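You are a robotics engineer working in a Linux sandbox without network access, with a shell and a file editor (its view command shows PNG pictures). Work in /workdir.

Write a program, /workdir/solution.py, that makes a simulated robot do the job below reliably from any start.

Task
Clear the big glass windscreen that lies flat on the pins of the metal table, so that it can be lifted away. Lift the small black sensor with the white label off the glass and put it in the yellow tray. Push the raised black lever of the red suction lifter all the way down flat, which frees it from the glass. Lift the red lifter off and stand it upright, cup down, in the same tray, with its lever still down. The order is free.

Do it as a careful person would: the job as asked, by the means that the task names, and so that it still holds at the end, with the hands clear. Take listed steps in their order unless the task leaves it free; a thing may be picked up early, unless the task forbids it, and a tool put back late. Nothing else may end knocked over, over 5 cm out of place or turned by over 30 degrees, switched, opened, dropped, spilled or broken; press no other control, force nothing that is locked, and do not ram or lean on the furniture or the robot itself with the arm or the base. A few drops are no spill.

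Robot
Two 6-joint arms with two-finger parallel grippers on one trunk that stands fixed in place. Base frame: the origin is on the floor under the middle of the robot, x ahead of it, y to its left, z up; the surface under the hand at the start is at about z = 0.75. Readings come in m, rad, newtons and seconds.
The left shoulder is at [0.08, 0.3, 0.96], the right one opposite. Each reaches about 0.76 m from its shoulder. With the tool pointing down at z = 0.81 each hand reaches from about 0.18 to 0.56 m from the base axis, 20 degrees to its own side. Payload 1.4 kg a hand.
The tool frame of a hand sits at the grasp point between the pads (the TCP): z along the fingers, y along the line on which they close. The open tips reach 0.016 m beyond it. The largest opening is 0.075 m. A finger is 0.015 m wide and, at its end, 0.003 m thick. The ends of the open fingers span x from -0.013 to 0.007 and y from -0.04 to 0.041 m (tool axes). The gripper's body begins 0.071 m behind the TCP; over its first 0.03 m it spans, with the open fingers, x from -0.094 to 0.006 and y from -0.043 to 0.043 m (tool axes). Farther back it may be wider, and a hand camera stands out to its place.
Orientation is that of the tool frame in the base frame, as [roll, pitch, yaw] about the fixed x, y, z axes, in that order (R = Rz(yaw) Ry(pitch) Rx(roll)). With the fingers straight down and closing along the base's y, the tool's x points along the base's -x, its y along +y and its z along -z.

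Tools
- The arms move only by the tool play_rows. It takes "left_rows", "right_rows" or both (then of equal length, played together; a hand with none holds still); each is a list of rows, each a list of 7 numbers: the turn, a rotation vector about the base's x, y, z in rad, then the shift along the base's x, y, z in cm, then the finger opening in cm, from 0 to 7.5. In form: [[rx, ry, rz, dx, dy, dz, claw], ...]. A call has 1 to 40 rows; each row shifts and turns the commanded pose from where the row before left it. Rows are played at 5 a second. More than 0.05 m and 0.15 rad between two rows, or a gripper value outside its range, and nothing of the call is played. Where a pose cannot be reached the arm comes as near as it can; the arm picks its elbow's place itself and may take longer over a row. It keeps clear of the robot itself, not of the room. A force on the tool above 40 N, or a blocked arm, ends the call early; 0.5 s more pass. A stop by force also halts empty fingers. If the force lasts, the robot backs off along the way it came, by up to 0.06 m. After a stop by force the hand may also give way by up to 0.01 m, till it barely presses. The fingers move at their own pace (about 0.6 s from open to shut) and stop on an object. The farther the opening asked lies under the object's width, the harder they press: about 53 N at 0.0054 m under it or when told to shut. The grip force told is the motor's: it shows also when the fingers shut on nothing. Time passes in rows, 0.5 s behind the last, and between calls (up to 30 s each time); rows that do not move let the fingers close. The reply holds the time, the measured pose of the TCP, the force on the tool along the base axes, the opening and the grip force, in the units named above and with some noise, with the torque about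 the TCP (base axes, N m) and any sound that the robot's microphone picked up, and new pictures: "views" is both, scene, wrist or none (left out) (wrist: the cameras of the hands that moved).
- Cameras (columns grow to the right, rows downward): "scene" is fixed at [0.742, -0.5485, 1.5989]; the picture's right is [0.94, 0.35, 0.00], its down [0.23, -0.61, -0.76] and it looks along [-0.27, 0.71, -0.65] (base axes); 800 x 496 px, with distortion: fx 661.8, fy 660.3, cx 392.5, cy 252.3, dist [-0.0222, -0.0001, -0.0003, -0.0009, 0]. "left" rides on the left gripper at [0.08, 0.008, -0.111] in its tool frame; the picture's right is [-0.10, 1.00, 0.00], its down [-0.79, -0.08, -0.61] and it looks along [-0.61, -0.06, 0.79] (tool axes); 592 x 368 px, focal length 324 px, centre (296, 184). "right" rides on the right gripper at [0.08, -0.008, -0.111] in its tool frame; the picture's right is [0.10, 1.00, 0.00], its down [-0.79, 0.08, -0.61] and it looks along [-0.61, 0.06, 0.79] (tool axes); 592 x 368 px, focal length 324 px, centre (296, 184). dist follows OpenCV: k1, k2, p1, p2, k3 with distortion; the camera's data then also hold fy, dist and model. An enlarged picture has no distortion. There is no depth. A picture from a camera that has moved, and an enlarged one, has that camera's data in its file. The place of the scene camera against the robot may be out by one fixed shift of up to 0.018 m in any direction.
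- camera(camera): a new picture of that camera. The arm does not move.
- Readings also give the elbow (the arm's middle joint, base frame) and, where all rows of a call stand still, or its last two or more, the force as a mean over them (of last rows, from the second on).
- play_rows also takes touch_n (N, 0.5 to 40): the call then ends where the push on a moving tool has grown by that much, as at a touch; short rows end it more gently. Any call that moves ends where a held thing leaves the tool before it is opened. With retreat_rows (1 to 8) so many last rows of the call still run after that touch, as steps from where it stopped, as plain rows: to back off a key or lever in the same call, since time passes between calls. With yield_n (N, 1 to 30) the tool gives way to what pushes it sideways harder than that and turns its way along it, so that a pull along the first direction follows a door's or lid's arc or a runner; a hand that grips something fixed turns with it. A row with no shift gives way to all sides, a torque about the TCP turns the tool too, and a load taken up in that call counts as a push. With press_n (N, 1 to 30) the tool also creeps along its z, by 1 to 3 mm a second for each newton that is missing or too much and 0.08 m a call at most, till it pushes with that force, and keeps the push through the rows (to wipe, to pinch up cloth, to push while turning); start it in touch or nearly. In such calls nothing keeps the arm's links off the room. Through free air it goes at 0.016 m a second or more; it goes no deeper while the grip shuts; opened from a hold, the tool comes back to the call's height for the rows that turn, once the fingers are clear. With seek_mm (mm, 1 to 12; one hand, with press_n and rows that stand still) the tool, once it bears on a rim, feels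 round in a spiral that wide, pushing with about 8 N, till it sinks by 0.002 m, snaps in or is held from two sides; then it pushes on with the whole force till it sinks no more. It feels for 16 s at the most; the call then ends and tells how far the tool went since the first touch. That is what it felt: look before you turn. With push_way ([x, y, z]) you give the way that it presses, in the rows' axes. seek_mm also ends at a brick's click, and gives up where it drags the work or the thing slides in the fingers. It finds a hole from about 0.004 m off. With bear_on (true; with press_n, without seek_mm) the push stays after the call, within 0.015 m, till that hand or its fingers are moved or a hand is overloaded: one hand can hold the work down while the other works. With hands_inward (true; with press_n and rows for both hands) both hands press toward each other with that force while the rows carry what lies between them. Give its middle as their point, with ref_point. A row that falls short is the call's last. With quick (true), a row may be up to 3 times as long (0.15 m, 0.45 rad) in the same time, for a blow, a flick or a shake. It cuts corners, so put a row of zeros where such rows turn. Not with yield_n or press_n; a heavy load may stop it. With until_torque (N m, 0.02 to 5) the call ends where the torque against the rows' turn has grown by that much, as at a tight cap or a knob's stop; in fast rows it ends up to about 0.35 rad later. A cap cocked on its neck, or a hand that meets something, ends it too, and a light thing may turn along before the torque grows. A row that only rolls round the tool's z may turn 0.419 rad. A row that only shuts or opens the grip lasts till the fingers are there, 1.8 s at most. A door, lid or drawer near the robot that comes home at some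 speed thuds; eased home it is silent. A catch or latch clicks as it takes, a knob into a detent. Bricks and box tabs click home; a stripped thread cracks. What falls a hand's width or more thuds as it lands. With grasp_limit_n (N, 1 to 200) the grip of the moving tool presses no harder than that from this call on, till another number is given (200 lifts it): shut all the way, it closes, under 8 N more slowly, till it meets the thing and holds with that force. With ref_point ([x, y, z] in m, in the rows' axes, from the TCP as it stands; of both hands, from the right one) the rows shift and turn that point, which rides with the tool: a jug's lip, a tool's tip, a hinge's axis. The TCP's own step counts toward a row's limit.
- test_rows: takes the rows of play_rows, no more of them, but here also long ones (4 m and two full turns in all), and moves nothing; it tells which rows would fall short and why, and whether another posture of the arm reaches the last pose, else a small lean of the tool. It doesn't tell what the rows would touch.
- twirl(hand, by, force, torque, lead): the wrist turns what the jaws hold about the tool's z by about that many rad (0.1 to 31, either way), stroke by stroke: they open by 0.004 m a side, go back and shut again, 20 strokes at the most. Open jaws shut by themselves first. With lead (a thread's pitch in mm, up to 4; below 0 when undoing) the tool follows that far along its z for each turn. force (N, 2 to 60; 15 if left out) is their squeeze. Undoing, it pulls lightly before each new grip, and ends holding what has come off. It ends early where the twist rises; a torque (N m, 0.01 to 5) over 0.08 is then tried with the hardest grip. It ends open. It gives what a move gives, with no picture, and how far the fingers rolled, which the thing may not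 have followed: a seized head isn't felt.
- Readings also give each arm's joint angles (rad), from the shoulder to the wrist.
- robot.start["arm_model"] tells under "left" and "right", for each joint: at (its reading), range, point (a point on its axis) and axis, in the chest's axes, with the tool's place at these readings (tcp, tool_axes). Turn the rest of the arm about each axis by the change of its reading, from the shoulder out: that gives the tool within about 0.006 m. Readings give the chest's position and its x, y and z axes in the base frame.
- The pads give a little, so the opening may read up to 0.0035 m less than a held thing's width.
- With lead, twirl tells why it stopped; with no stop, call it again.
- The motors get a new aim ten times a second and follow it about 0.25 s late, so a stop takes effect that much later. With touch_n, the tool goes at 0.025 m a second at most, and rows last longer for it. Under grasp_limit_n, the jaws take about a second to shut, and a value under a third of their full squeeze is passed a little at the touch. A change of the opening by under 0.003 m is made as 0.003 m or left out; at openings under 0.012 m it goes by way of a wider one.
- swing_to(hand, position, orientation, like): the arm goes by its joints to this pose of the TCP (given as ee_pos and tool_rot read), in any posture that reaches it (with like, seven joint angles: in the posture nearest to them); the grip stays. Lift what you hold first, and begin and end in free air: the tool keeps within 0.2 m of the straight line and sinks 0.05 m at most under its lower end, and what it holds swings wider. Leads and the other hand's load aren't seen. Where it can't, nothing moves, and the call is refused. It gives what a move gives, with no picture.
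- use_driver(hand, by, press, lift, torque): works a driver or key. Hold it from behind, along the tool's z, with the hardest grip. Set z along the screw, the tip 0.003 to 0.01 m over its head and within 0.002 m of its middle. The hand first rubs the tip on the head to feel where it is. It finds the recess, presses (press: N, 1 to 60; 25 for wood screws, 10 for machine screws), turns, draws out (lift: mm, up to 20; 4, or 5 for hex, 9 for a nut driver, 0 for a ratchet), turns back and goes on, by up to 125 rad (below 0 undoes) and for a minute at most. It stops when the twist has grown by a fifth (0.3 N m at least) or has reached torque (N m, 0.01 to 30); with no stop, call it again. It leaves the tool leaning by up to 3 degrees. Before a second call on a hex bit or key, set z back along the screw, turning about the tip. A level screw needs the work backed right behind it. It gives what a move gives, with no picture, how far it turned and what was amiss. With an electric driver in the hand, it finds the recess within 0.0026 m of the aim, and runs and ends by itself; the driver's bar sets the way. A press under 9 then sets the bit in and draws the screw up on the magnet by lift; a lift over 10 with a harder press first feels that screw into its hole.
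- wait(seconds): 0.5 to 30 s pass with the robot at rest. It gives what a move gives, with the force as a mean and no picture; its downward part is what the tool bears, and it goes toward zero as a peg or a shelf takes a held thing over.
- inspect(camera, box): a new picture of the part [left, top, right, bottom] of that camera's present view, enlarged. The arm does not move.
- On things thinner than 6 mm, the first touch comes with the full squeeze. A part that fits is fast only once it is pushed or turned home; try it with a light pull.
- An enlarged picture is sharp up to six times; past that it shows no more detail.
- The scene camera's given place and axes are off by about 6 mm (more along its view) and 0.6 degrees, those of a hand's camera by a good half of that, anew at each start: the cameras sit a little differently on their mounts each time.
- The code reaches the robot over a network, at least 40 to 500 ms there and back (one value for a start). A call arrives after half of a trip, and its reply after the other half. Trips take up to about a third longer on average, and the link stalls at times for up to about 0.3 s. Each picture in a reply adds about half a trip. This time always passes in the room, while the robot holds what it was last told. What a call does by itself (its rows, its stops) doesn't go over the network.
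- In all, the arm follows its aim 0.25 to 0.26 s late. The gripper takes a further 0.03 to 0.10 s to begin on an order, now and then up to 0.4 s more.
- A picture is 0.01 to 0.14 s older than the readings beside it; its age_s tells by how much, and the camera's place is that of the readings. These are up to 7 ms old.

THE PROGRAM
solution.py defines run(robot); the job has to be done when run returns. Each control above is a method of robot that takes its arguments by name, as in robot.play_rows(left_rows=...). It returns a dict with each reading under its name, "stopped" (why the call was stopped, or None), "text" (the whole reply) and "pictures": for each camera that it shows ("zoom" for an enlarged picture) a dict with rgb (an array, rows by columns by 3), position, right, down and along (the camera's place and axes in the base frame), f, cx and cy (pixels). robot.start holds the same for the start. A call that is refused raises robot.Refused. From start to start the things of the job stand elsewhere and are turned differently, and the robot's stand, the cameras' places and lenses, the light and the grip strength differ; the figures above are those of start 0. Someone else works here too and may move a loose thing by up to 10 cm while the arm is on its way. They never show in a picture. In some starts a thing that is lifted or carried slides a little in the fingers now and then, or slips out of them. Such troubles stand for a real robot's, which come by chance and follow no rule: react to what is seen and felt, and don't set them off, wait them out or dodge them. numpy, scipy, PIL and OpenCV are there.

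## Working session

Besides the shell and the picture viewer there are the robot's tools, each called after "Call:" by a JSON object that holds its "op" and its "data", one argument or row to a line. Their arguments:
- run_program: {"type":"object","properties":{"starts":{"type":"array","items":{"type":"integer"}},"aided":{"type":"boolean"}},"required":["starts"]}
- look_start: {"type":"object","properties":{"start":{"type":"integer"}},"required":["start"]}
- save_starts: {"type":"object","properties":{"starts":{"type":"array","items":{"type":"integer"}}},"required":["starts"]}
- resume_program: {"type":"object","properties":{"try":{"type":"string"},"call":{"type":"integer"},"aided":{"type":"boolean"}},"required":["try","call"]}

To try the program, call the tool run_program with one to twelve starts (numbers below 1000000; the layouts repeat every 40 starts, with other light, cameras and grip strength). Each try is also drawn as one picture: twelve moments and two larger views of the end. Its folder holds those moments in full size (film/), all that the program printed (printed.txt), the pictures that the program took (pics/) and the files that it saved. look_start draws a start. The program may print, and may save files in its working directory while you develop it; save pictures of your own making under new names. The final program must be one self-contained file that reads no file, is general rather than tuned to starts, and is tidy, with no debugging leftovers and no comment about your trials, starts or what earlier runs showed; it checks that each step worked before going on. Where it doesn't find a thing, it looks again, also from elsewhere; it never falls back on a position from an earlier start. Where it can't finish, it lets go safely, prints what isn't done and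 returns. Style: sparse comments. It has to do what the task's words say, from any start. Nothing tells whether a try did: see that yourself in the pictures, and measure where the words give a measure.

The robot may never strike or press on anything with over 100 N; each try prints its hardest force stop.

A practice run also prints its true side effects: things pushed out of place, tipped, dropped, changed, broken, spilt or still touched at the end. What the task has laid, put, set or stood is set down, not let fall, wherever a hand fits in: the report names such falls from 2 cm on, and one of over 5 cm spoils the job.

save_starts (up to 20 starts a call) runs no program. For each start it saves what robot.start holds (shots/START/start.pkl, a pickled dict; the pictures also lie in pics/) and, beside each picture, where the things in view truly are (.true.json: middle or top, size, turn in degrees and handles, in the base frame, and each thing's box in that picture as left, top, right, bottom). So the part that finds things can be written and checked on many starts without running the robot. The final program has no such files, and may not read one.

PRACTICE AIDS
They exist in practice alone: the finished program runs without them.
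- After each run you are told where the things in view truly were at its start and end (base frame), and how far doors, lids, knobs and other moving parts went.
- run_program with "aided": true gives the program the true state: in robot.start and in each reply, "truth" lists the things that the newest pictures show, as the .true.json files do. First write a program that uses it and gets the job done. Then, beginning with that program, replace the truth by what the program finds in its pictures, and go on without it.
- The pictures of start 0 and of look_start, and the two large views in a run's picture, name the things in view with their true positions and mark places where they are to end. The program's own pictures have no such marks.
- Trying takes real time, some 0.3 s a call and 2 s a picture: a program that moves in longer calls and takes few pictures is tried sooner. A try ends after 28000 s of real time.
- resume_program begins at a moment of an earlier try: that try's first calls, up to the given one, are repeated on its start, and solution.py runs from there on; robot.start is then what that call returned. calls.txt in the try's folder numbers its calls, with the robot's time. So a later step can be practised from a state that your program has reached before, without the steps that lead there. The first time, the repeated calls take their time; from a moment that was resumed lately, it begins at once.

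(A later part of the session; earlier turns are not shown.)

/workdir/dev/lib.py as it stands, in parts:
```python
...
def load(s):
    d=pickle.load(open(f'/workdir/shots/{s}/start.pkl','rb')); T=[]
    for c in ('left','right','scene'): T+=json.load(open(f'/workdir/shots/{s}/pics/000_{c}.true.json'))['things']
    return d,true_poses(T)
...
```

View /tmp/p.png

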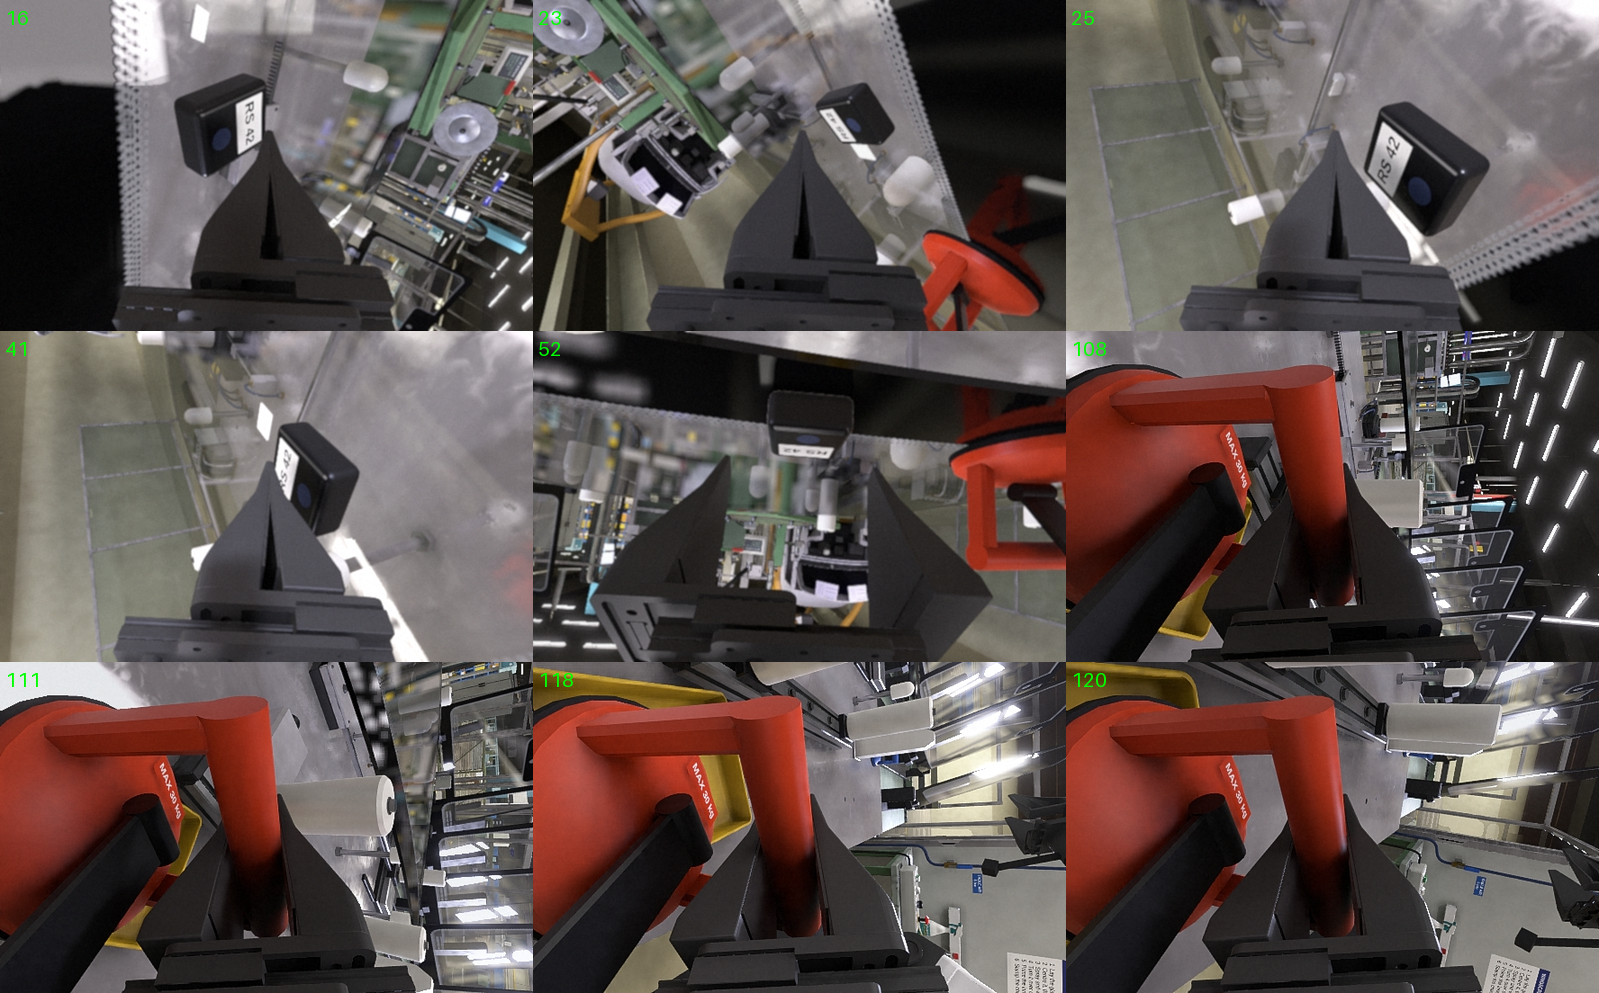

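```bash
cd /workdir; grep -v "lever seen\|settle" runs/016_start3/events.txt | cut -c1-190
```

```text
  0   0.0     sight lifter scene ok NEW 1.00/1.0 d [nan nan nan] range 1.09 err [-16 -10   0   0]
  0   0.0     sight tray scene ok NEW 1.00/1.0 d [nan nan nan] range 1.14 
  0   0.0     sight sensor scene ok NEW 0.82/1.0 -0.82/1.0 -0.00/1.0 d [nan nan nan] range 1.32 err [-25 -33   0  -1]
  4  18.1 FETCH_SENSOR
  4  18.1 LOOK lifter
  5  26.3   travel right miss [ 0 -2 -2] lean 45 q [-0.27  0.11  1.11  1.17 -0.31  0.62]  s [ 498 -595  984] y113 t2 l [ 584 -364 1005] y-45 t6
  6  26.3     sight lifter hand ok  1.00/1.0 d [ 21.8 -15.4  13.8] range 0.32 err [ 0 -4  0  0]
  6  26.3 LOOK tray
  7  32.8   travel right miss [ 0  1 -1] lean 13 q [ 0.24  0.5   1.63  1.23 -0.09 -0.49]  s [ 498 -595  984] y113 t2 l [ 584 -364 1005] y-45 t6
  8  32.8     sight tray hand ok  1.00/1.0 d [-3.4 14.   4.4] range 0.25 err [-2  2  0  0]
  8  32.8 LOOK sensor
  9  41.6   travel right miss [ 1  3 -1] lean 49 q [-0.52  0.59  0.61  1.21  0.46 -0.18]  s [ 498 -595  984] y113 t2 l [ 584 -364 1005] y-45 t6
 10  41.6     sight sensor hand ok  0.95/1.0 d [ 8.   2.9 -2.5] range 0.20 err [ 3 -9  0  0]
 10  41.6 APPROACH cost 2.4 lean 46
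 11  45.6   travel right miss [ 1 -1  1] lean 46 q [-0.45  0.57  0.77  1.16  0.51  0.46]  s [ 498 -595  984] y113 t2 l [ 584 -364 1005] y-45 t6
 12  45.6     sight sensor hand ok  0.79/1.0 0.79/1.0 0.18/1.0 -0.21/1.0 d [-0.9  0.2  0.7] range 0.18 err [ 3 -9  0  0]
 13  49.1   slide [ 0 -1  2] [ 493 -584 1037]  s [ 498 -595  984] y113 t2 l [ 584 -364 1005] y-45 t6 51.9
 15  53.1   slide [0 0 2] [ 498 -597  993]  s [ 498 -595  984] y113 t2 l [ 584 -364 1005] y-45 t6 51.9
 17  56.1   grip 0 0.0551 s [ 503 -594  983] y114 t2 l [ 584 -364 1005] y-45 t6
 18  58.5   slide [ 0  1 -5] [ 498 -596 1026] HELD[  1 -10   1] s [ 500 -593 1018] y114 t3 l [ 584 -364 1005] y-45 t6 51.9
 18  58.5 PLACE_SENSOR
 18  58.5 APPROACH cost 1.4 lean 33
 20  72.9   travel right miss [-1  0 -2] lean 33 q [ 0.54  0.25  2.02  0.31 -0.07 -0.15] HELD[2 4 1] s [ 372 -107  822] y-143 t13 tray[62 26] l [ 584 -364 1005] y-45 t6
 21  72.9     sight tray hand ok  1.00/0.3 1.00/0.3 d [ 0.3  0.3 -1.3] range 0.15 err [0 2 0 0]
 22  74.6   slide [-3 -3 -5] [ 368 -109  829] HELD[4 3 0] s [ 368 -109  820] y-142 t13 tray[58 27] l [ 584 -364 1005] y-45 t6 51.9
 24  77.4   spot [64 26  9] yaw 180 tilt 12 tray err [0 2 0 0]
 25  80.0   slide [-2 -2  1] [ 369 -108  791] HELD[4 1 1] s [ 370 -106  782] y-143 t13 tray[61 28] l [ 584 -364 1005] y-45 t6 51.9
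 29  86.3   slide [4 2 3] [ 375 -104  778] HELD[3 2 0] s [ 377 -103  769] y-143 t12 tray[68 26] l [ 584 -364 1005] y-45 t6 51.9
 30  87.9   grip 0.067 0.0671 s [ 379 -101  765] y-143 t0 tray[71 26] l [ 584 -364 1005] y-45 t6
 31  90.9   slide [ 0  0 -1] [ 370 -107  827]  s [ 379 -101  765] y-143 t0 tray[71 26] l [ 584 -364 1005] y-45 t6 51.9
 31  90.9 LOOK sensor
 32  93.8   travel right miss [-1 -1  0] lean 26 q [ 0.5   0.39  1.78  0.56 -0.18 -0.15]  s [ 379 -101  765] y-143 t0 tray[71 26] l [ 584 -364 1005] y-45 t6
 33  93.8     sight sensor hand ok  0.95/1.0 d [-1.1  0.8  6.7] range 0.19 err [ 4  2 -1  0]
 33  93.8 PUSH_LEVER
 33  93.8 LOOK lifter
 34 101.5   travel right miss [ 0  0 -1] lean 56 q [ 0.19  0.39  0.96  1.07  0.71 -0.98]  s [ 379 -101  765] y-143 t0 tray[71 26] l [ 584 -364 1005] y-45 t6
 35 101.5     sight lifter hand ok  1.00/1.0 d [-0.7 -2.9  0.4] range 0.27 err [ 4 -2  0  0]
 35 101.5 APPROACH cost 0.0 lean 52
 36 103.6   grip 0 0.0 s [ 379 -101  765] y-143 t0 tray[71 26] l [ 584 -364 1005] y-45 t6
 37 105.4   travel right miss [0 1 2] lean 52 q [ 0.21  0.48  0.95  1.06  0.68 -1.08]  s [ 379 -101  765] y-143 t0 tray[71 26] l [ 584 -364 1005] y-45 t6
 38 105.4     sight lifter hand ok  1.00/1.0 d [0.5 1.5 0.6] range 0.24 err [ 4 -2  0  0]
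 39 107.1   slide [0 0 0] [ 559 -333 1074]  s [ 379 -101  765] y-143 t0 tray[71 26] l [ 584 -364 1005] y-45 t6 51.9
 40 109.9   slide [ 1  4 13] [ 558 -331 1061]  s [ 379 -101  765] y-143 t0 tray[71 26] l [ 584 -364 1005] y-45 t6 50.1
 41 111.7   slide [-2  5  1] [ 550 -325 1042]  s [ 379 -101  765] y-143 t0 tray[71 26] l [ 584 -364 1005] y-45 t6 32.5
 42 113.7   slide [-3  2 -9] [ 542 -323 1024]  s [ 379 -101  765] y-143 t0 tray[71 26] l [ 584 -364 1005] y-45 t6 14.4
 43 115.7     ['heard: click']
 43 115.7   slide [ -1   1 -10] [ 539 -321 1010]  s [ 379 -101  765] y-143 t0 tray[71 26] l [ 584 -364 1005] y-45 t6 -0.0
 44 117.7   slide [2 0 3] [ 540 -321 1009]  s [ 379 -101  765] y-143 t0 tray[71 26] l [ 584 -364 1005] y-45 t6 -0.0
 45 120.1   slide [ 1 -1 -5] [ 525 -301 1052]  s [ 379 -101  765] y-143 t0 tray[71 26] l [ 584 -364 1005] y-45 t6 -0.0
 45 120.1 FETCH_LIFTER
 45 120.1 LOOK lifter
 46 124.5   travel right miss [ 1 -1 -2] lean 71 q [ 0.24  0.37  1.25  0.51  0.89 -1.53]  s [ 379 -101  765] y-143 t0 tray[71 26] l [ 584 -364 1005] y-45 t6
 47 124.5     sight lifter hand ok  1.00/1.0 d [ 0.6 -2.5 -0.9] range 0.27 err [ 3 -1  1  0]
 47 124.5 APPROACH cost 0.9 lean 69
 48 127.0   grip 0.048 0.0477 s [ 379 -101  765] y-143 t0 tray[71 26] l [ 584 -364 1005] y-45 t6
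 49 130.0   travel right miss [ 0 -1  0] lean 69 q [ 0.24  0.36  1.43  0.38  0.85 -1.24]  s [ 379 -101  765] y-143 t0 tray[71 26] l [ 584 -364 1005] y-45 t6
 50 130.0     sight lifter hand ok  0.98/1.0 d [-0.2 -0.5 -0.3] range 0.22 err [ 3 -2  1  0]
 51 131.7   slide [ 1 -1 -1] [ 555 -338 1059]  s [ 379 -101  765] y-143 t0 tray[71 26] l [ 584 -364 1005] y-45 t6 -0.0
 52 134.3   slide [-1 -1  0] [ 589 -368 1042]  s [ 379 -101  765] y-143 t0 tray[71 26] l [ 584 -364 1005] y-45 t6 -0.0
 53 135.9   grip 0 0.0207 s [ 379 -101  765] y-143 t0 tray[71 26] l [ 584 -364 1005] y-45 t6
 54 137.7   slide [  0  -1 -12] [ 590 -368 1045] HELD[ 3 -1  1] s [ 379 -101  765] y-143 t0 tray[71 26] l [ 582 -364 1007] y-45 t7 -0.0
 55 139.5   slide [ 1 -1 -7] [ 590 -368 1066] HELD[ 3 -1  0] s [ 379 -101  765] y-143 t0 tray[71 26] l [ 584 -364 1028] y-45 t6 -0.0
 56 141.3   slide [ 1 -1 -6] [ 591 -368 1081] HELD[ 3 -1  1] s [ 379 -101  765] y-143 t0 tray[71 26] l [ 584 -364 1042] y-45 t6 -0.0
 57 142.7 PLACE_LIFTER
 57 142.7 LOOK tray
 59 153.7   travel right miss [4 2 3] lean 61 q [0.96 0.46 1.7  1.31 1.05 0.01] HELD[-1  5 -4] s [ 379 -101  765] y-143 t0 tray[71 26] l [ 310 -174  888] y-43 t17 tray[-28  10]
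 60 153.7     hold  [0.1 0.1 0.1] [ 0.7 -2.   1.8]
 60 153.7     sight tray hand MISS  0.16/0.3 -1.00/1.0 -1.00/1.0 0.44/0.4 d [0. 0. 0.] range 0.28 err [1 2 1 0]
 61 153.7     sight tray scene ok  1.00/1.0 d [0.9 0.6 2.4] range 1.14 err [0 2 1 0]
 62 158.5   travel right miss [2 1 1] lean 75 q [1.17 0.37 1.97 1.37 1.28 0.55] HELD[-3  0 -2] s [ 379 -101  765] y-143 t0 tray[71 26] l [ 274 -186  892] y-38 t8 tray[-64  22]
 63 158.5     hold  [-0.   0.1  0.1] [ 0.1  0.2 -0. ]
 63 158.5     sight tray hand MISS  0.34/0.2 0.16/0.1 d [0. 0. 0.] range 0.29 err [0 2 1 0]
 64 158.5     sight tray scene ok  1.00/1.0 d [0.4 0.8 1.7] range 1.14 err [-1  2  1  0]
 65 164.0   travel right miss [ 2 -1  3] lean 63 q [ 0.95  0.28  1.62  1.52  1.08 -0.12] HELD[ 0  1 -2] s [ 379 -101  765] y-143 t0 tray[71 26] l [ 309 -185  969] y-40 t20
 66 164.0     hold  [ 0.1 -0.1 -0.1] [ 0. -0.  0.]
 66 164.0     sight tray hand MISS  0.06/0.2 -1.00/1.0 0.85/0.4 d [0. 0. 0.] range 0.35 err [-1  2  1  0]
 67 164.0     sight tray scene ok  1.00/1.0 d [0.3 0.5 1.2] range 1.15 err [-1  2  1  0]
 67 164.0 FIND tray
 68 164.0     sight tray scene ok  1.00/1.0 d [0.2 0.4 0.9] range 1.15 err [-2  2  1  0]
 68 164.0 SETBACK in look the tray was not where it was expected
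 68 164.0 SETBACK in place_lifter the tray was not where it was expected
 68 164.0 PLACE_LIFTER
 68 164.0 LOOK tray
 69 167.1   travel right miss [3 2 3] lean 56 q [ 0.94  0.26  1.85  1.39  0.94 -0.06] HELD[-2  2 -1] s [ 379 -101  765] y-143 t0 tray[71 26] l [ 271 -216  909] y-42 t24
 70 167.1     hold  [-0.1  0.   0. ] [ 0.  0. -0.]
 70 167.1     sight tray hand ok  0.72/0.4 0.07/0.1 0.72/0.4 d [ 5.3  3.1 -0.1] range 0.32 err [-3  1  1 -1]
 70 167.1 APPROACH cost 0.5 lean 62
 71 170.6   travel right miss [3 2 2] lean 62 q [0.88 0.45 1.75 1.15 1.06 0.19] HELD[-3 -2  3] s [ 379 -101  765] y-143 t0 tray[71 26] l [ 329 -178  864] y-51 t7 tray[-15  -5]
 72 170.6     hold  [ 0.2 -0.1  0.6] [ 0.6  0.6 -0.3]
 72 170.6     sight tray hand MISS  0.33/0.2 -1.00/1.0 0.34/0.3 d [0. 0. 0.] range 0.24 err [-3  1  1 -1]
 73 170.6     sight tray scene ok  1.00/1.0 d [0.1 0.4 0.9] range 1.15 err [-4  1  0 -1]
 74 172.6   slide [3 0 1] [ 329 -189  902] HELD[-2 -2  3] s [ 379 -101  765] y-143 t0 tray[71 26] l [ 328 -180  864] y-52 t7 tray[-17  -6] -0.0
 75 174.0   spot [-21  -1  12] yaw -88 tilt 8 tray err [-4  1  0 -1]
 76 176.4   slide [1 1 3] [ 328 -188  860] HELD[-4 -1  3] s [ 379 -101  765] y-143 t0 tray[71 26] l [ 328 -179  822] y-52 t7 tray[-16  -5] -0.0
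 78 179.8   slide [ 0 -3  5] [ 327 -192  847] HELD[-3 -3  3] s [ 381 -104  765] y-143 t0 tray[71 26] l [ 326 -183  809] y-52 t7 tray[-20  -4] -0.0
 79 181.3   slide [ 1 -3  6] [ 328 -192  848] HELD[-2 -3  4] s [ 381 -104  765] y-143 t0 tray[71 26] l [ 326 -183  809] y-52 t7 tray[-20  -4] -0.0
 80 182.9   grip 0.048 0.0479 s [ 382 -104  765] y-142 t0 tray[72 27] l [ 324 -181  802] y-51 t0 tray[-21   1]
 81 186.5   slide [ 2 -1  1] [ 301 -162  867]  s [ 382 -104  765] y-142 t0 tray[72 27] l [ 324 -181  802] y-51 t0 tray[-21   1] -0.0
 81 186.5 LOOK lifter
 82 189.1   travel right miss [ 1 -1  0] lean 60 q [1.   0.66 1.49 1.58 0.91 0.51]  s [ 382 -104  765] y-142 t0 tray[72 27] l [ 324 -181  802] y-51 t0 tray[-21   1]
 83 189.1     sight lifter hand ok  1.00/1.0 d [-2.8  0.9  2.3] range 0.26 err [-2 -1  1  1]
 85 201.5 left [-0. -0. -0. -0.  0. -0.] [ 0. -0. -0.] [-0.  -0.  -0.1] [-0.8 -0.3  6.9]
 85 201.5 right [ 0.7  0.2  0.8 -1.3  1.9  4.6] [-3.4 -2.9  7.7] [-0.1 -0.2  0.3] [ 3.2 -0.9  0.5]
```

```bash
cd /workdir; grep -v "lever seen\|settle" runs/016_start6/events.txt | cut -c1-190; python3 dev/tab.py | cut -c1-200
```

```text
  0   0.0     sight lifter scene ok NEW 1.00/1.0 d [nan nan nan] range 1.28 err [-12  16   0  -1]
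  0   0.0     sight tray scene ok NEW 1.00/1.0 d [nan nan nan] range 1.64 err [-27  45   0   0]
  0   0.0     sight sensor scene ok NEW 1.06/1.0 0.20/1.0 -0.16/1.0 d [nan nan nan] range 1.13 err [-15  25   0   0]
  4  17.9 FETCH_SENSOR
  4  17.9 LOOK lifter
  6  34.1   travel left miss [-1  1 -3] lean 50 q [-0.51  0.15  1.29  0.95 -0.53  1.5 ]  s [ 711 -119  984] y31 t2 l [ 620  106 1005] y0 t6
  7  34.1     sight lifter hand ok  1.00/1.0 d [ 4.2  5.3 32.5] range 0.36 err [-4  1  0 -1]
  7  34.1 LOOK tray
  9  45.9   travel left miss [-1  0 -1] lean 24 q [-0.    0.38  1.94  1.25 -0.27 -0.71]  s [ 711 -119  984] y31 t2 l [ 620  106 1005] y0 t6
 10  45.9     sight tray hand ok  1.00/1.0 d [-19.5   8.9   0.7] range 0.22 err [-2  7  0  0]
 10  45.9 LOOK sensor
 12  59.3   travel left miss [-1  0  2] lean 75 q [-0.61  0.93  0.41  0.54 -0.3  -1.66]  s [ 711 -119  984] y31 t2 l [ 620  106 1005] y0 t6
 13  59.3     sight sensor hand ok  0.97/1.0 d [3.5 2.7 2.2] range 0.28 err [ 3 -2 -1  0]
 13  59.3 SETBACK in fetch_sensor the left arm cannot get at the sensor
 13  59.3 FETCH_SENSOR
 13  59.3 LOOK lifter
 17  90.6   travel right miss [0 0 0] lean 50 q [ 0.69  0.45  0.86  0.94  0.14 -1.33]  s [ 711 -119  984] y31 t2 l [ 620  106 1005] y0 t6
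 18  90.6     sight lifter hand ok  1.00/1.0 d [-1.1  7.4  6.6] range 0.33 err [2 1 1 0]
 18  90.6 LOOK tray
 19  97.2   travel right miss [-1 -3 -3] lean 32 q [ 1.24  0.67  0.94  0.98  0.17 -0.49]  s [ 711 -119  984] y31 t2 l [ 620  106 1005] y0 t6
 20  97.2     sight tray hand ok  0.97/1.0 d [0.4 0.5 4.3] range 0.36 err [-1  7  0 -1]
 20  97.2 LOOK sensor
 22 109.5   travel right miss [0 0 2] lean 69 q [ 0.16  0.9   0.49  0.52 -0.11  1.65]  s [ 711 -119  984] y31 t2 l [ 620  106 1005] y0 t6
 23 109.5     sight sensor hand ok  0.85/1.0 d [-0.7  4.5 -0.1] range 0.19 err [ 2 -3 -1 -1]
 23 109.5 APPROACH cost 8.0 lean 59
 24 113.6   grip 0 0.0 s [ 711 -119  984] y31 t2 l [ 620  106 1005] y0 t6
 25 116.5   travel right miss [ 0 -1 -5] lean 58 q [ 0.16  0.81  0.76  0.54 -0.18  1.46]  s [ 711 -119  984] y31 t2 l [ 620  106 1005] y0 t6
 26 116.5     sight sensor hand MISS  0.49/1.0 0.49/1.0 -0.33/1.0 -0.36/1.0 d [0. 0. 0.] range 0.17 err [ 2 -3 -1 -1]
 27 116.5     sight sensor scene MISS  -2.09/1.0 0.17/1.0 -0.12/1.0 0.11/1.0 d [0. 0. 0.] range 1.13 err [ 2 -3 -1 -1]
 27 116.5 LOOK sensor
 28 123.0   travel right miss [0 1 4] lean 70 q [ 0.1   0.89  0.63  0.39 -0.27  1.67]  s [ 711 -119  984] y31 t2 l [ 620  106 1005] y0 t6
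 29 123.0     sight sensor hand ok  0.99/1.0 d [ 1.3 -0.5 -1.2] range 0.17 err [ 2 -2 -1 -1]
 30 126.5   travel right miss [ 1  0 -6] lean 59 q [ 0.16  0.81  0.77  0.52 -0.19  1.45]  s [ 711 -119  984] y31 t2 l [ 620  106 1005] y0 t6
 31 128.1   slide [ 1  0 -6] [ 701 -123 1018]  s [ 711 -119  984] y31 t2 l [ 620  106 1005] y0 t6 51.9
 32 129.7 DRAG_SENSOR
 33 132.2   slide [-1  0  1] [ 699 -123 1005]  s [ 716 -118  984] y31 t2 l [ 620  106 1005] y0 t6 51.9
 34 139.9   slide [-1  1  1] [ 568 -215 1008]  s [ 588 -203  987] y24 t1 l [ 620  106 1005] y0 t6 51.9
 35 142.3   slide [-2  1  0] [ 567 -215 1042]  s [ 588 -203  987] y24 t1 l [ 620  106 1005] y0 t6 51.9
 35 142.3 FETCH_SENSOR
 35 142.3 LOOK sensor
 38 165.7   travel left miss [-2  0  1] lean 79 q [-0.65  0.99  0.57  0.26  0.13 -1.67]  s [ 588 -203  987] y24 t1 l [ 620  106 1005] y0 t6
 39 165.7     sight sensor hand ok  0.97/1.0 d [-3.7  5.7  3. ] range 0.20 err [-2 -6  0  0]
 39 165.7 APPROACH cost 6.3 lean 75
 40 168.8   grip 0 0.0 s [ 588 -203  987] y24 t1 l [ 620  106 1005] y0 t6
 41 171.4   travel left miss [-1  1 -2] lean 75 q [-0.69  1.02  0.58  0.29  0.03 -1.35]  s [ 588 -203  987] y24 t1 l [ 620  106 1005] y0 t6
 42 171.4     sight sensor hand MISS  -0.37/1.0 -0.24/1.0 -0.49/1.0 -0.35/1.0 d [0. 0. 0.] range 0.17 err [-2 -6  0  0]
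 43 171.4     sight sensor scene MISS  0.29/1.0 0.29/1.0 -0.58/1.0 -0.15/1.0 d [0. 0. 0.] range 1.08 err [-2 -6  0  0]
 43 171.4 LOOK sensor
 44 178.2   travel left miss [ -1  -2 -10] lean 79 q [-0.72  0.98  0.53  0.29 -0.15 -1.78]  s [ 588 -203  987] y24 t1 l [ 620  106 1005] y0 t6
 45 178.2     sight sensor hand ok  0.94/1.0 d [-0.6  2.2 -2.5] range 0.20 err [-5 -3  0 -1]
 46 181.7   travel left miss [0 0 3] lean 75 q [-0.69  1.    0.6   0.27  0.02 -1.36]  s [ 588 -203  987] y24 t1 l [ 620  106 1005] y0 t6
 47 183.4   slide [0 0 2] [ 566 -192 1026]  s [ 588 -203  987] y24 t1 l [ 620  106 1005] y0 t6 51.9
 47 183.4 DRAG_SENSOR
 48 185.9   slide [0 0 3] [ 566 -192 1006]  s [ 590 -204  987] y24 t1 l [ 620  106 1005] y0 t6 51.9
 49 189.7   slide [ 0 -4  3] [ 559 -117 1007]  s [ 579 -129  984] y24 t2 l [ 620  106 1005] y0 t6 51.9
 50 191.9   slide [-1  0 -8] [ 558 -113 1031]  s [ 578 -129  984] y24 t2 l [ 620  106 1005] y0 t6 51.9
 50 191.9 FETCH_SENSOR
 50 191.9 LOOK sensor
 52 205.8   travel left miss [-2 -1  0] lean 79 q [-0.6   0.7   0.91  0.24  0.58  1.64]  s [ 578 -129  984] y24 t2 l [ 620  106 1005] y0 t6
 53 205.8     sight sensor hand ok  1.00/1.0 d [ 3.3 -3.7 13. ] range 0.21 err [-8 -5  0  0]
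 53 205.8 APPROACH cost 4.1 lean 72
 54 208.4   grip 0.075 0.075 s [ 578 -129  984] y24 t2 l [ 620  106 1005] y0 t6
 55 215.6   travel left miss [-1  1 -2] lean 72 q [-0.58  0.76  0.85  0.36  0.42  0.14]  s [ 578 -129  984] y24 t2 l [ 620  106 1005] y0 t6
 56 215.6     sight sensor hand MISS  -0.86/1.0 0.16/1.0 0.14/1.0 0.17/1.0 d [0. 0. 0.] range 0.17 err [-8 -5  0  0]
 57 215.6     sight sensor scene ok  1.04/1.0 d [ 4.9 -0.4  0.8] range 1.13 err [-5 -3  0  0]
 58 219.3   slide [-1  0 -2] [ 555 -103 1022]  s [ 578 -129  984] y24 t2 l [ 620  106 1005] y0 t6 51.9
 60 223.7   slide [-1 -1  2] [ 565 -121  989]  s [ 578 -129  984] y24 t2 l [ 620  106 1005] y0 t6 51.9
 64 230.5   grip 0 0.0462 s [ 577 -130  984] y26 t2 l [ 620  106 1005] y0 t6
 65 232.8   slide [  0   2 -17] [ 565 -118 1011] HELD[-4 -1 -1] s [ 576 -129 1008] y26 t2 l [ 620  106 1005] y0 t6 51.9
 65 232.8 PLACE_SENSOR
 65 232.8 APPROACH cost 1.8 lean 49
 67 251.5   travel left miss [-1  1 -2] lean 48 q [0.53 0.26 2.02 0.9  0.83 1.52] HELD[-2  9 -6] s [340 350 832] y29 t20 tray[57 25] l [ 620  106 1005] y0 t6
 68 251.5     sight tray hand ok  1.00/0.6 1.00/0.6 d [ 2.3 -3.4 -6.4] range 0.20 err [-3  6  0 -1]
 69 253.8   slide [-1 -1 -1] [331 367 837] HELD[-3  4 -3] s [340 353 831] y30 t21 tray[58 28] l [ 620  106 1005] y0 t6 51.9
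 72 258.8   spot [58 32 14] yaw 12 tilt 22 tray err [-3  6  0 -1]
 73 261.6   slide [ 0  0 -1] [333 369 794] HELD[-3  4 -2] s [342 355 787] y29 t21 tray[61 29] l [ 620  106 1005] y0 t6 51.9
 74 264.0   slide [ 1 -1  0] [333 368 780] HELD[-5  3 -4] s [344 355 775] y29 t21 tray[62 29] l [ 620  106 1005] y0 t6 51.9
 75 265.8   grip 0.05700000000000001 0.0569 s [347 350 765] y29 t0 tray[63 23] l [ 620  106 1005] y0 t6
 76 269.1   slide [0 0 1] [333 368 834]  s [347 350 765] y29 t0 tray[63 23] l [ 620  106 1005] y0 t6 51.9
 76 269.1 LOOK sensor
 77 272.7   travel left miss [-1 -2  0] lean 48 q [0.34 0.14 2.21 0.41 0.7  1.65]  s [347 350 765] y29 t0 tray[63 23] l [ 620  106 1005] y0 t6
 78 272.7     sight sensor hand ok  0.97/1.0 d [ 1.5 -0.2 14.2] range 0.18 err [-4  0 -1 -1]
 78 272.7 PUSH_LEVER
 78 272.7 LOOK lifter
 80 286.1   travel left miss [-1 -2 -2] lean 56 q [-0.39  0.41  0.87  0.93 -0.06  1.46]  s [347 350 765] y29 t0 tray[63 23] l [ 620  106 1005] y0 t6
 81 286.1     sight lifter hand ok  1.00/1.0 d [-1.2  1.3  1. ] range 0.30 err [ 1 -1  0 -1]
 81 286.1 APPROACH cost 0.0 lean 54
 82 288.7   grip 0 0.0 s [347 350 765] y29 t0 tray[63 23] l [ 620  106 1005] y0 t6
 83 292.1   travel left miss [-2 -2  0] lean 54 q [-0.48  0.48  0.94  0.85 -0.24  0.95]  s [347 350 765] y29 t0 tray[63 23] l [ 620  106 1005] y0 t6
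 84 292.1     sight lifter hand ok  1.00/1.0 d [-0.5  0.1 -0.2] range 0.23 err [ 1 -1  1 -1]
 85 294.3   slide [-1 -1 -1] [ 576  115 1072]  s [347 350 765] y29 t0 tray[63 23] l [ 620  106 1005] y0 t6 51.9
 90 303.6   slide [-2  0 14] [ 575  113 1061]  s [347 350 765] y29 t0 tray[63 23] l [ 620  106 1005] y0 t6 50.0
 91 305.8   slide [-8 -1 -3] [ 562  112 1037]  s [347 350 765] y29 t0 tray[63 23] l [ 620  106 1005] y0 t6 28.4
 92 308.2     ['heard: click']
 92 308.2   slide [-11   0 -20] [ 551  112 1012]  s [347 350 765] y29 t0 tray[63 23] l [ 620  106 1005] y0 t6 -0.0
 93 310.6   slide [-3  0 -7] [ 552  111 1011]  s [347 350 765] y29 t0 tray[63 23] l [ 620  106 1005] y0 t6 -0.0
 94 312.9   slide [ 3 -1  5] [ 556  109 1009]  s [347 350 765] y29 t0 tray[63 23] l [ 620  106 1005] y0 t6 -0.0
 95 315.3   slide [-1  0 -4] [ 528  115 1052]  s [347 350 765] y29 t0 tray[63 23] l [ 620  106 1005] y0 t6 -0.0
 95 315.3 FETCH_LIFTER
 95 315.3 LOOK lifter
 96 320.6   travel left miss [-1  0  0] lean 70 q [-0.5   0.33  1.33  0.33 -0.34  1.63]  s [347 350 765] y29 t0 tray[63 23] l [ 620  106 1005] y0 t6
 97 320.6     sight lifter hand ok  1.00/1.0 d [-1.3 -1.3 -2. ] range 0.27 err [ 0 -1  1 -1]
 97 320.6 APPROACH cost 2.6 lean 70
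 98 323.7   grip 0.048 0.0482 s [347 350 765] y29 t0 tray[63 23] l [ 620  106 1005] y0 t6
 99 327.1   travel left miss [-1 -2  0] lean 70 q [-0.52  0.37  1.46  0.16 -0.38  1.3 ]  s [347 350 765] y29 t0 tray[63 23] l [ 620  106 1005] y0 t6
100 327.1     sight lifter hand ok  0.98/1.0 d [0.5 1.4 0.1] range 0.22 err [ 0 -1  1 -1]
101 329.3   slide [-1 -3 -1] [ 575  116 1058]  s [347 350 765] y29 t0 tray[63 23] l [ 620  106 1005] y0 t6 -0.0
103 334.1   slide [-2 -1 -1] [ 620  111 1040]  s [347 350 765] y29 t0 tray[63 23] l [ 620  106 1005] y0 t6 -0.0
105 337.6   grip 0 0.0208 s [347 350 765] y29 t0 tray[63 23] l [ 620  106 1005] y0 t6
106 339.7   slide [  0   0 -12] [ 623  112 1044] HELD[ 0 -1  1] s [347 350 765] y29 t0 tray[63 23] l [ 618  107 1007] y0 t5 -0.0
107 341.8   slide [ 1  1 -8] [ 623  112 1064] HELD[0 0 0] s [347 350 765] y29 t0 tray[63 23] l [ 619  106 1028] y0 t5 -0.0
108 343.8   slide [ 1  1 -6] [ 624  112 1080] HELD[-1  0 -1] s [347 350 765] y29 t0 tray[63 23] l [ 620  106 1045] y0 t5 -0.0
109 345.4 PLACE_LIFTER
109 345.4 LOOK tray
111 359.6   travel left miss [ 1 -3 -1] lean 61 q [-0.54  0.25  1.93  1.31 -1.1  -0.07] HELD[ 1  4 -3] s [347 350 765] y29 t0 tray[63 23] l [280 318 901] y69 t16
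112 359.6     hold  [ 0.1  1.2 -0.3] [-1.2  3.3  1.2]
112 359.6     sight tray hand ok  0.67/0.3 0.67/0.3 -1.00/1.0 -1.00/1.0 d [-5.3  3.2 -2.8] range 0.28 err [-4  6  0 -1]
112 359.6 APPROACH cost 2.0 lean 63
113 363.5   travel left miss [ 1 -3 -1] lean 63 q [-0.65  0.29  2.03  1.2  -1.12 -0.4 ] HELD[-1  7  3] s [347 350 765] y29 t0 tray[63 23] l [275 293 861] y70 t7 tray[-24  -5]
114 363.5     hold  [-0.1 -0.2 -0. ] [ 0.4 -0.1 -0.1]
114 363.5     sight tray hand ok  0.93/0.4 0.01/0.4 0.93/0.4 -1.00/1.0 d [-0.8  1.2 -0.6] range 0.25 err [-4  6  0 -1]
115 365.8   slide [ 0 -2 -1] [277 308 899] HELD[-2  8  2] s [347 350 765] y29 t0 tray[63 23] l [275 293 862] y70 t7 tray[-24  -5] -0.0
117 369.0   spot [-27  -6  12] yaw 48 tilt 8 tray err [-4  6  0 -1]
118 371.9   slide [-1  1 -1] [275 311 856] HELD[-3  9  3] s [347 350 765] y29 t0 tray[63 23] l [274 295 818] y70 t7 tray[-24  -2] -0.0
119 374.1   slide [-1  1  5] [275 311 847] HELD[-3  9  4] s [348 353 765] y29 t0 tray[63 23] l [275 296 808] y69 t6 tray[-25  -4] -0.0
120 375.7   slide [-1  1  5] [275 312 847] HELD[-3 10  4] s [348 353 765] y29 t0 tray[63 23] l [274 296 808] y69 t6 tray[-26  -4] -0.0
121 377.5   grip 0.048 0.0478 s [348 354 765] y29 t0 tray[63 23] l [272 293 802] y69 t0 tray[-29  -7]
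122 381.9   slide [-1 -3 -1] [257 272 865]  s [348 354 765] y29 t0 tray[63 23] l [272 293 802] y69 t0 tray[-29  -7] -0.0
122 381.9 LOOK lifter
123 384.8   travel left miss [ 0 -2 -1] lean 63 q [-0.78  0.52  1.81  1.55 -0.99 -0.52]  s [348 354 765] y29 t0 tray[63 23] l [272 293 802] y69 t0 tray[-29  -7]
124 384.8     sight lifter hand ok  0.71/0.9 0.75/0.9 d [4.6 1.4 7.5] range 0.26 err [ 3 12  1 -3]
124 384.8     sight tray hand MISS  0.80/1.0 d [0. 0. 0.] range 0.28 err [-5  2  0 -1]
124 384.8     sight sensor hand MISS  -0.20/1.0 d [0. 0. 0.] range 0.32 err [-4 -5 -1 -1]
126 397.2 left [-0.1  0.1  2.2 -5.5  1.4 -0.3] [-12.5  11.2  14.2] [-0.2  0.3 -0.2] [-2.5 -1.2 -1.7]
126 397.2 right [0.6 0.1 0.  0.9 2.1 2.6] [ 4.  -1.9  2.1] [-0.1 -0.2  0.9] [-2.7 -2.4 -0.7]
0 Lif [0.72, 0.106, 1.005] -90.0 S [0.784, -0.043, 0.98] 12.0 T [0.369, 0.077] -63.0 L [0.4  0.3  0.88] R [ 0.39 -0.3   0.88] 
1 Lif [0.62, 0.106, 1.005] -90.0 S [0.616, -0.092, 0.983] 46.0 T [0.427, 0.05] 15.0 L [0.3  0.3  0.89] R [ 0.4  -0.3   0.88] 
2 Lif [0.57, 0.056, 1.005] -90.0 S [0.689, -0.125, 0.982] 113.0 T [0.306, 0.012] -8.0 L [0.31 0.3  0.89] R [ 0.31 -0.3   0.88] 
3 Lif [0.584, -0.364, 1.005] -135.0 S [0.498, -0.595, 0.984] 113.0 T [0.338, -0.165] 37.0 L [0.4  0.3  0.89] R [ 0.16 -0.54  0.99] 
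4 Lif [0.513, -0.364, 1.005] -135.0 S [0.413, -0.598, 0.984] -34.0 T [0.395, -0.04] -51.0 L [0.4  0.3  0.89] R [ 0.3  -0.3   0.88] 
5 Lif [0.62, 0.056, 1.005] -90.0 S [0.674, -0.148, 0.983] 49.0 T [0.429, 0.039] 49.0 L [0.31 0.3  0.89] R [ 0.31 -0.3   0.88] 
6 Lif [0.62, 0.106, 1.005] -90.0 S [0.711, -0.119, 0.984] 31.0 T [0.296, 0.306] 21.0 L [0.3  0.3  0.89] R [ 0.4  -0.3   0.88] 
8 Lif [0.67, 0.106, 1.005] -90.0 S [0.637, -0.07, 0.981] 150.0 T [0.393, 0.033] None L [0.4  0.3  0.89] R [ 0.4  -0.3   0.88] 
9 Lif [0.62, 0.106, 1.005] -90.0 S [0.673, -0.112, 0.983] -76.0 T [0.347, -0.077] -76.0 L [0.31 0.3  0.88] R [ 0.4  -0.3   0.88] 
10 Lif [0.67, 0.056, 1.005] -90.0 S [0.775, -0.146, 0.983] 123.0 T [0.349, -0.053] -87.0 L [0.4  0.3  0.89] R [ 0.4  -0.3   0.88] 
11 Lif [0.62, 0.106, 1.005] -90.0 S [0.636, -0.149, 0.985] 173.0 T [0.364, 0.184] 158.0 L [0.31 0.3  0.89] R [ 0.4  -0.3   0.89] 
12 Lif [0.67, 0.106, 1.005] -90.0 S [0.698, -0.09, 0.982] 139.0 T [0.439, -0.052] 59.0 L [0.4  0.3  0.89] R [ 0.4  -0.3   0.89] 
13 Lif [0.62, 0.206, 1.005] -90.0 S [0.737, 0.063, 0.979] -111.0 T [0.403, 0.262] -7.0 L [0.3  0.3  0.89] R [ 0.4  -0.3   0.88] 
14 Lif [0.62, 0.106, 1.005] -90.0 S [0.74, -0.12, 0.984] -125.0 T [0.387, 0.025] 39.0 L [0.31 0.3  0.88] R [ 0.4  -0.3   0.88] 
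15 Lif [0.67, 0.156, 1.005] -90.0 S [0.72, -0.096, 0.985] 116.0 T [0.473, 0.181] -43.0 L [0.4  0.3  0.89] R [ 0.4  -0.3   0.88] 
16 Lif [0.67, 0.156, 1.005] -90.0 S [0.726, -0.014, 0.981] 70.0 T [0.411, 0.037] -2.0 L [0.4  0.3  0.89] R [ 0.4  -0.3   0.88] 
17 Lif [0.548, -0.399, 1.005] -135.0 S [0.461, -0.607, 0.983] 92.0 T [0.217, -0.251] 152.0 L [0.4  0.3  0.89] R [ 0.16 -0.54  0.99] 
18 Lif [0.67, 0.156, 1.005] -90.0 S [0.665, -0.066, 0.984] -28.0 T [0.364, -0.087] -93.0 L [0.4 0.3 0.9] R [ 0.4  -0.3   0.88] 
19 Lif [0.62, 0.006, 1.005] -90.0 S [0.748, -0.179, 0.982] 18.0 T [0.32, -0.093] -112.0 L [0.4  0.3  0.89] R [ 0.31 -0.3   0.88] 
20 Lif [0.62, 0.006, 1.005] -90.0 S [0.694, -0.126, 0.978] 102.0 T [0.298, -0.07] None L [0.4  0.3  0.89] R [ 0.31 -0.3   0.88] 
21 Lif [0.72, 0.106, 1.005] -90.0 S [0.665, -0.111, 0.983] -140.0 T [0.391, -0.076] 140.0 L [0.4  0.3  0.89] R [ 0.39 -0.3   0.88] 
22 Lif [0.67, 0.056, 1.005] -90.0 S [0.622, -0.155, 0.983] -171.0 T [0.408, -0.145] 167.0 L [0.4  0.3  0.89] R [ 0.4  -0.3   0.89] 
23 Lif [0.62, 0.106, 1.005] -90.0 S [0.695, -0.133, 0.984] -78.0 T [0.333, -0.101] -4.0 L [0.31 0.3  0.89] R [ 0.4  -0.3   0.88] 
24 Lif [0.548, -0.399, 1.005] -135.0 S [0.471, -0.527, 0.979] 112.0 T [0.267, -0.19] -145.0 L [0.4  0.3  0.88] R [ 0.16 -0.54  0.99] 
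25 Lif [0.67, 0.106, 1.005] -90.0 S [0.628, -0.148, 0.985] -12.0 T [0.444, 0.148] 170.0 L [0.4  0.3  0.88] R [ 0.4  -0.3   0.88] 
26 Lif [0.62, 0.106, 1.005] -90.0 S [0.712, -0.084, 0.982] 7.0 T [0.336, 0.139] 160.0 L [0.31 0.3  0.89] R [ 0.4  -0.3   0.88] 
27 Lif [0.67, 0.156, 1.005] -90.0 S [0.767, 0.001, 0.98] -5.0 T [0.355, 0.179] -115.0 L [0.4  0.3  0.88] R [ 0.4  -0.3   0.88] 
28 Lif [0.67, 0.156, 1.005] -90.0 S [0.676, -0.063, 0.983] -114.0 T [0.463, 0.106] -130.0 L [0.39 0.3  0.89] R [ 0.4  -0.3   0.88] 
29 Lif [0.62, 0.006, 1.005] -90.0 S [0.656, -0.175, 0.982] 103.0 T [0.333, 0.074] -82.0 L [0.4  0.3  0.88] R [ 0.31 -0.3   0.88] 
30 Lif [0.67, 0.056, 1.005] -90.0 S [0.666, -0.147, 0.983] -44.0 T [0.336, -0.026] None L [0.4  0.3  0.89] R [ 0.4  -0.3   0.89] 
31 Lif [0.57, 0.056, 1.005] -90.0 S [0.674, -0.157, 0.983] -120.0 T [0.286, -0.042] -90.0 L [0.3  0.3  0.89] R [ 0.31 -0.3   0.88] 
32 Lif [0.62, 0.056, 1.005] -90.0 S [0.606, -0.171, 0.984] 57.0 T [0.44, 0.043] -98.0 L [0.3  0.3  0.88] R [ 0.3  -0.3   0.88] 
33 Lif [0.62, 0.106, 1.005] -90.0 S [0.654, -0.053, 0.98] -127.0 T [0.338, 0.077] -5.0 L [0.31 0.3  0.88] R [ 0.4  -0.3   0.88] 
34 Lif [0.67, 0.156, 1.005] -90.0 S [0.774, 0.028, 0.978] 74.0 T [0.366, 0.103] -9.0 L [0.4  0.3  0.89] R [ 0.4  -0.3   0.88] 
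35 Lif [0.725, -0.152, 1.005] -135.0 S [0.582, -0.355, 0.985] 36.0 T [0.532, 0.124] -117.0 L [0.31 0.3  1.03] R [ 0.24 -0.46  1.03] 
36 Lif [0.57, 0.056, 1.005] -90.0 S [0.613, -0.157, 0.983] -59.0 T [0.3, 0.102] 78.0 L [0.31 0.3  0.88] R [ 0.31 -0.3   0.88] 
37 Lif [0.67, 0.156, 1.005] -90.0 S [0.672, 0.003, 0.98] -128.0 T [0.323, 0.126] 168.0 L [0.4  0.3  0.88] R [ 0.4  -0.3   0.88] 
38 Lif [0.62, 0.106, 1.005] -90.0 S [0.708, -0.107, 0.983] -104.0 T [0.305, -0.118] -5.0 L [0.31 0.3  0.88] R [ 0.4  -0.3   0.88] 
39 Lif [0.67, 0.056, 1.005] -90.0 S [0.773, -0.189, 0.985] 112.0 T [0.339, 0.136] 99.0 L [0.4  0.3  0.89] R [ 0.4  -0.3   0.89] 
```

```bash
cd /workdir; cat > dev/sdata.py <<'E'
exec(open('dev/lib.py').read())
def samples(runs):
    for run in runs:
        L=pickle.load(open(run+'/log.pkl','rb')); T={}; 
        for t in L[0].get('truth') or []: T[t['name']]=t
        for e in L[1:]:
            r=e['reply']
            for t in r.get('truth') or []: T[t['name']]={**T.get(t['name'],{}),**t}
            for cam,p in r.get('pictures',{}).items():
                s=[t for t in r.get('truth') or [] if t['name']=='rain sensor']
                yield run,e,cam,p,dict(T),s
if __name__=='__main__':
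    n=0
    for run,e,cam,p,T,s in samples(['runs/016_start9']):
        if s and n<3: print(e['n'],cam,s); n+=1
E
python3 dev/sdata.py; ls runs/016_start9 runs/016_start9/pics | head -20
```

```text
7 right [{'name': 'rain sensor', 'centre': [0.673, -0.112, 0.983], 'size': [0.046, 0.056, 0.022], 'yaw': -76.0, 'tilt': 2, 'foot_top_z': [0.971, 0.996]}]
9 right [{'name': 'rain sensor', 'centre': [0.673, -0.112, 0.983], 'size': [0.046, 0.056, 0.022], 'yaw': -76.0, 'tilt': 2, 'foot_top_z': [0.971, 0.996]}]
12 right [{'name': 'rain sensor', 'centre': [0.673, -0.112, 0.983], 'size': [0.046, 0.056, 0.022], 'yaw': -76.0, 'tilt': 2, 'foot_top_z': [0.971, 0.996]}]
runs/016_start9:
calls.txt
events.txt
film
film.png
log.pkl
pics
printed.txt
solution.py

runs/016_start9/pics:
000_left.json
000_left.png
000_right.json
000_right.png
000_scene.json
000_scene.png
011_right.json
011_right.png
014_right.json
```

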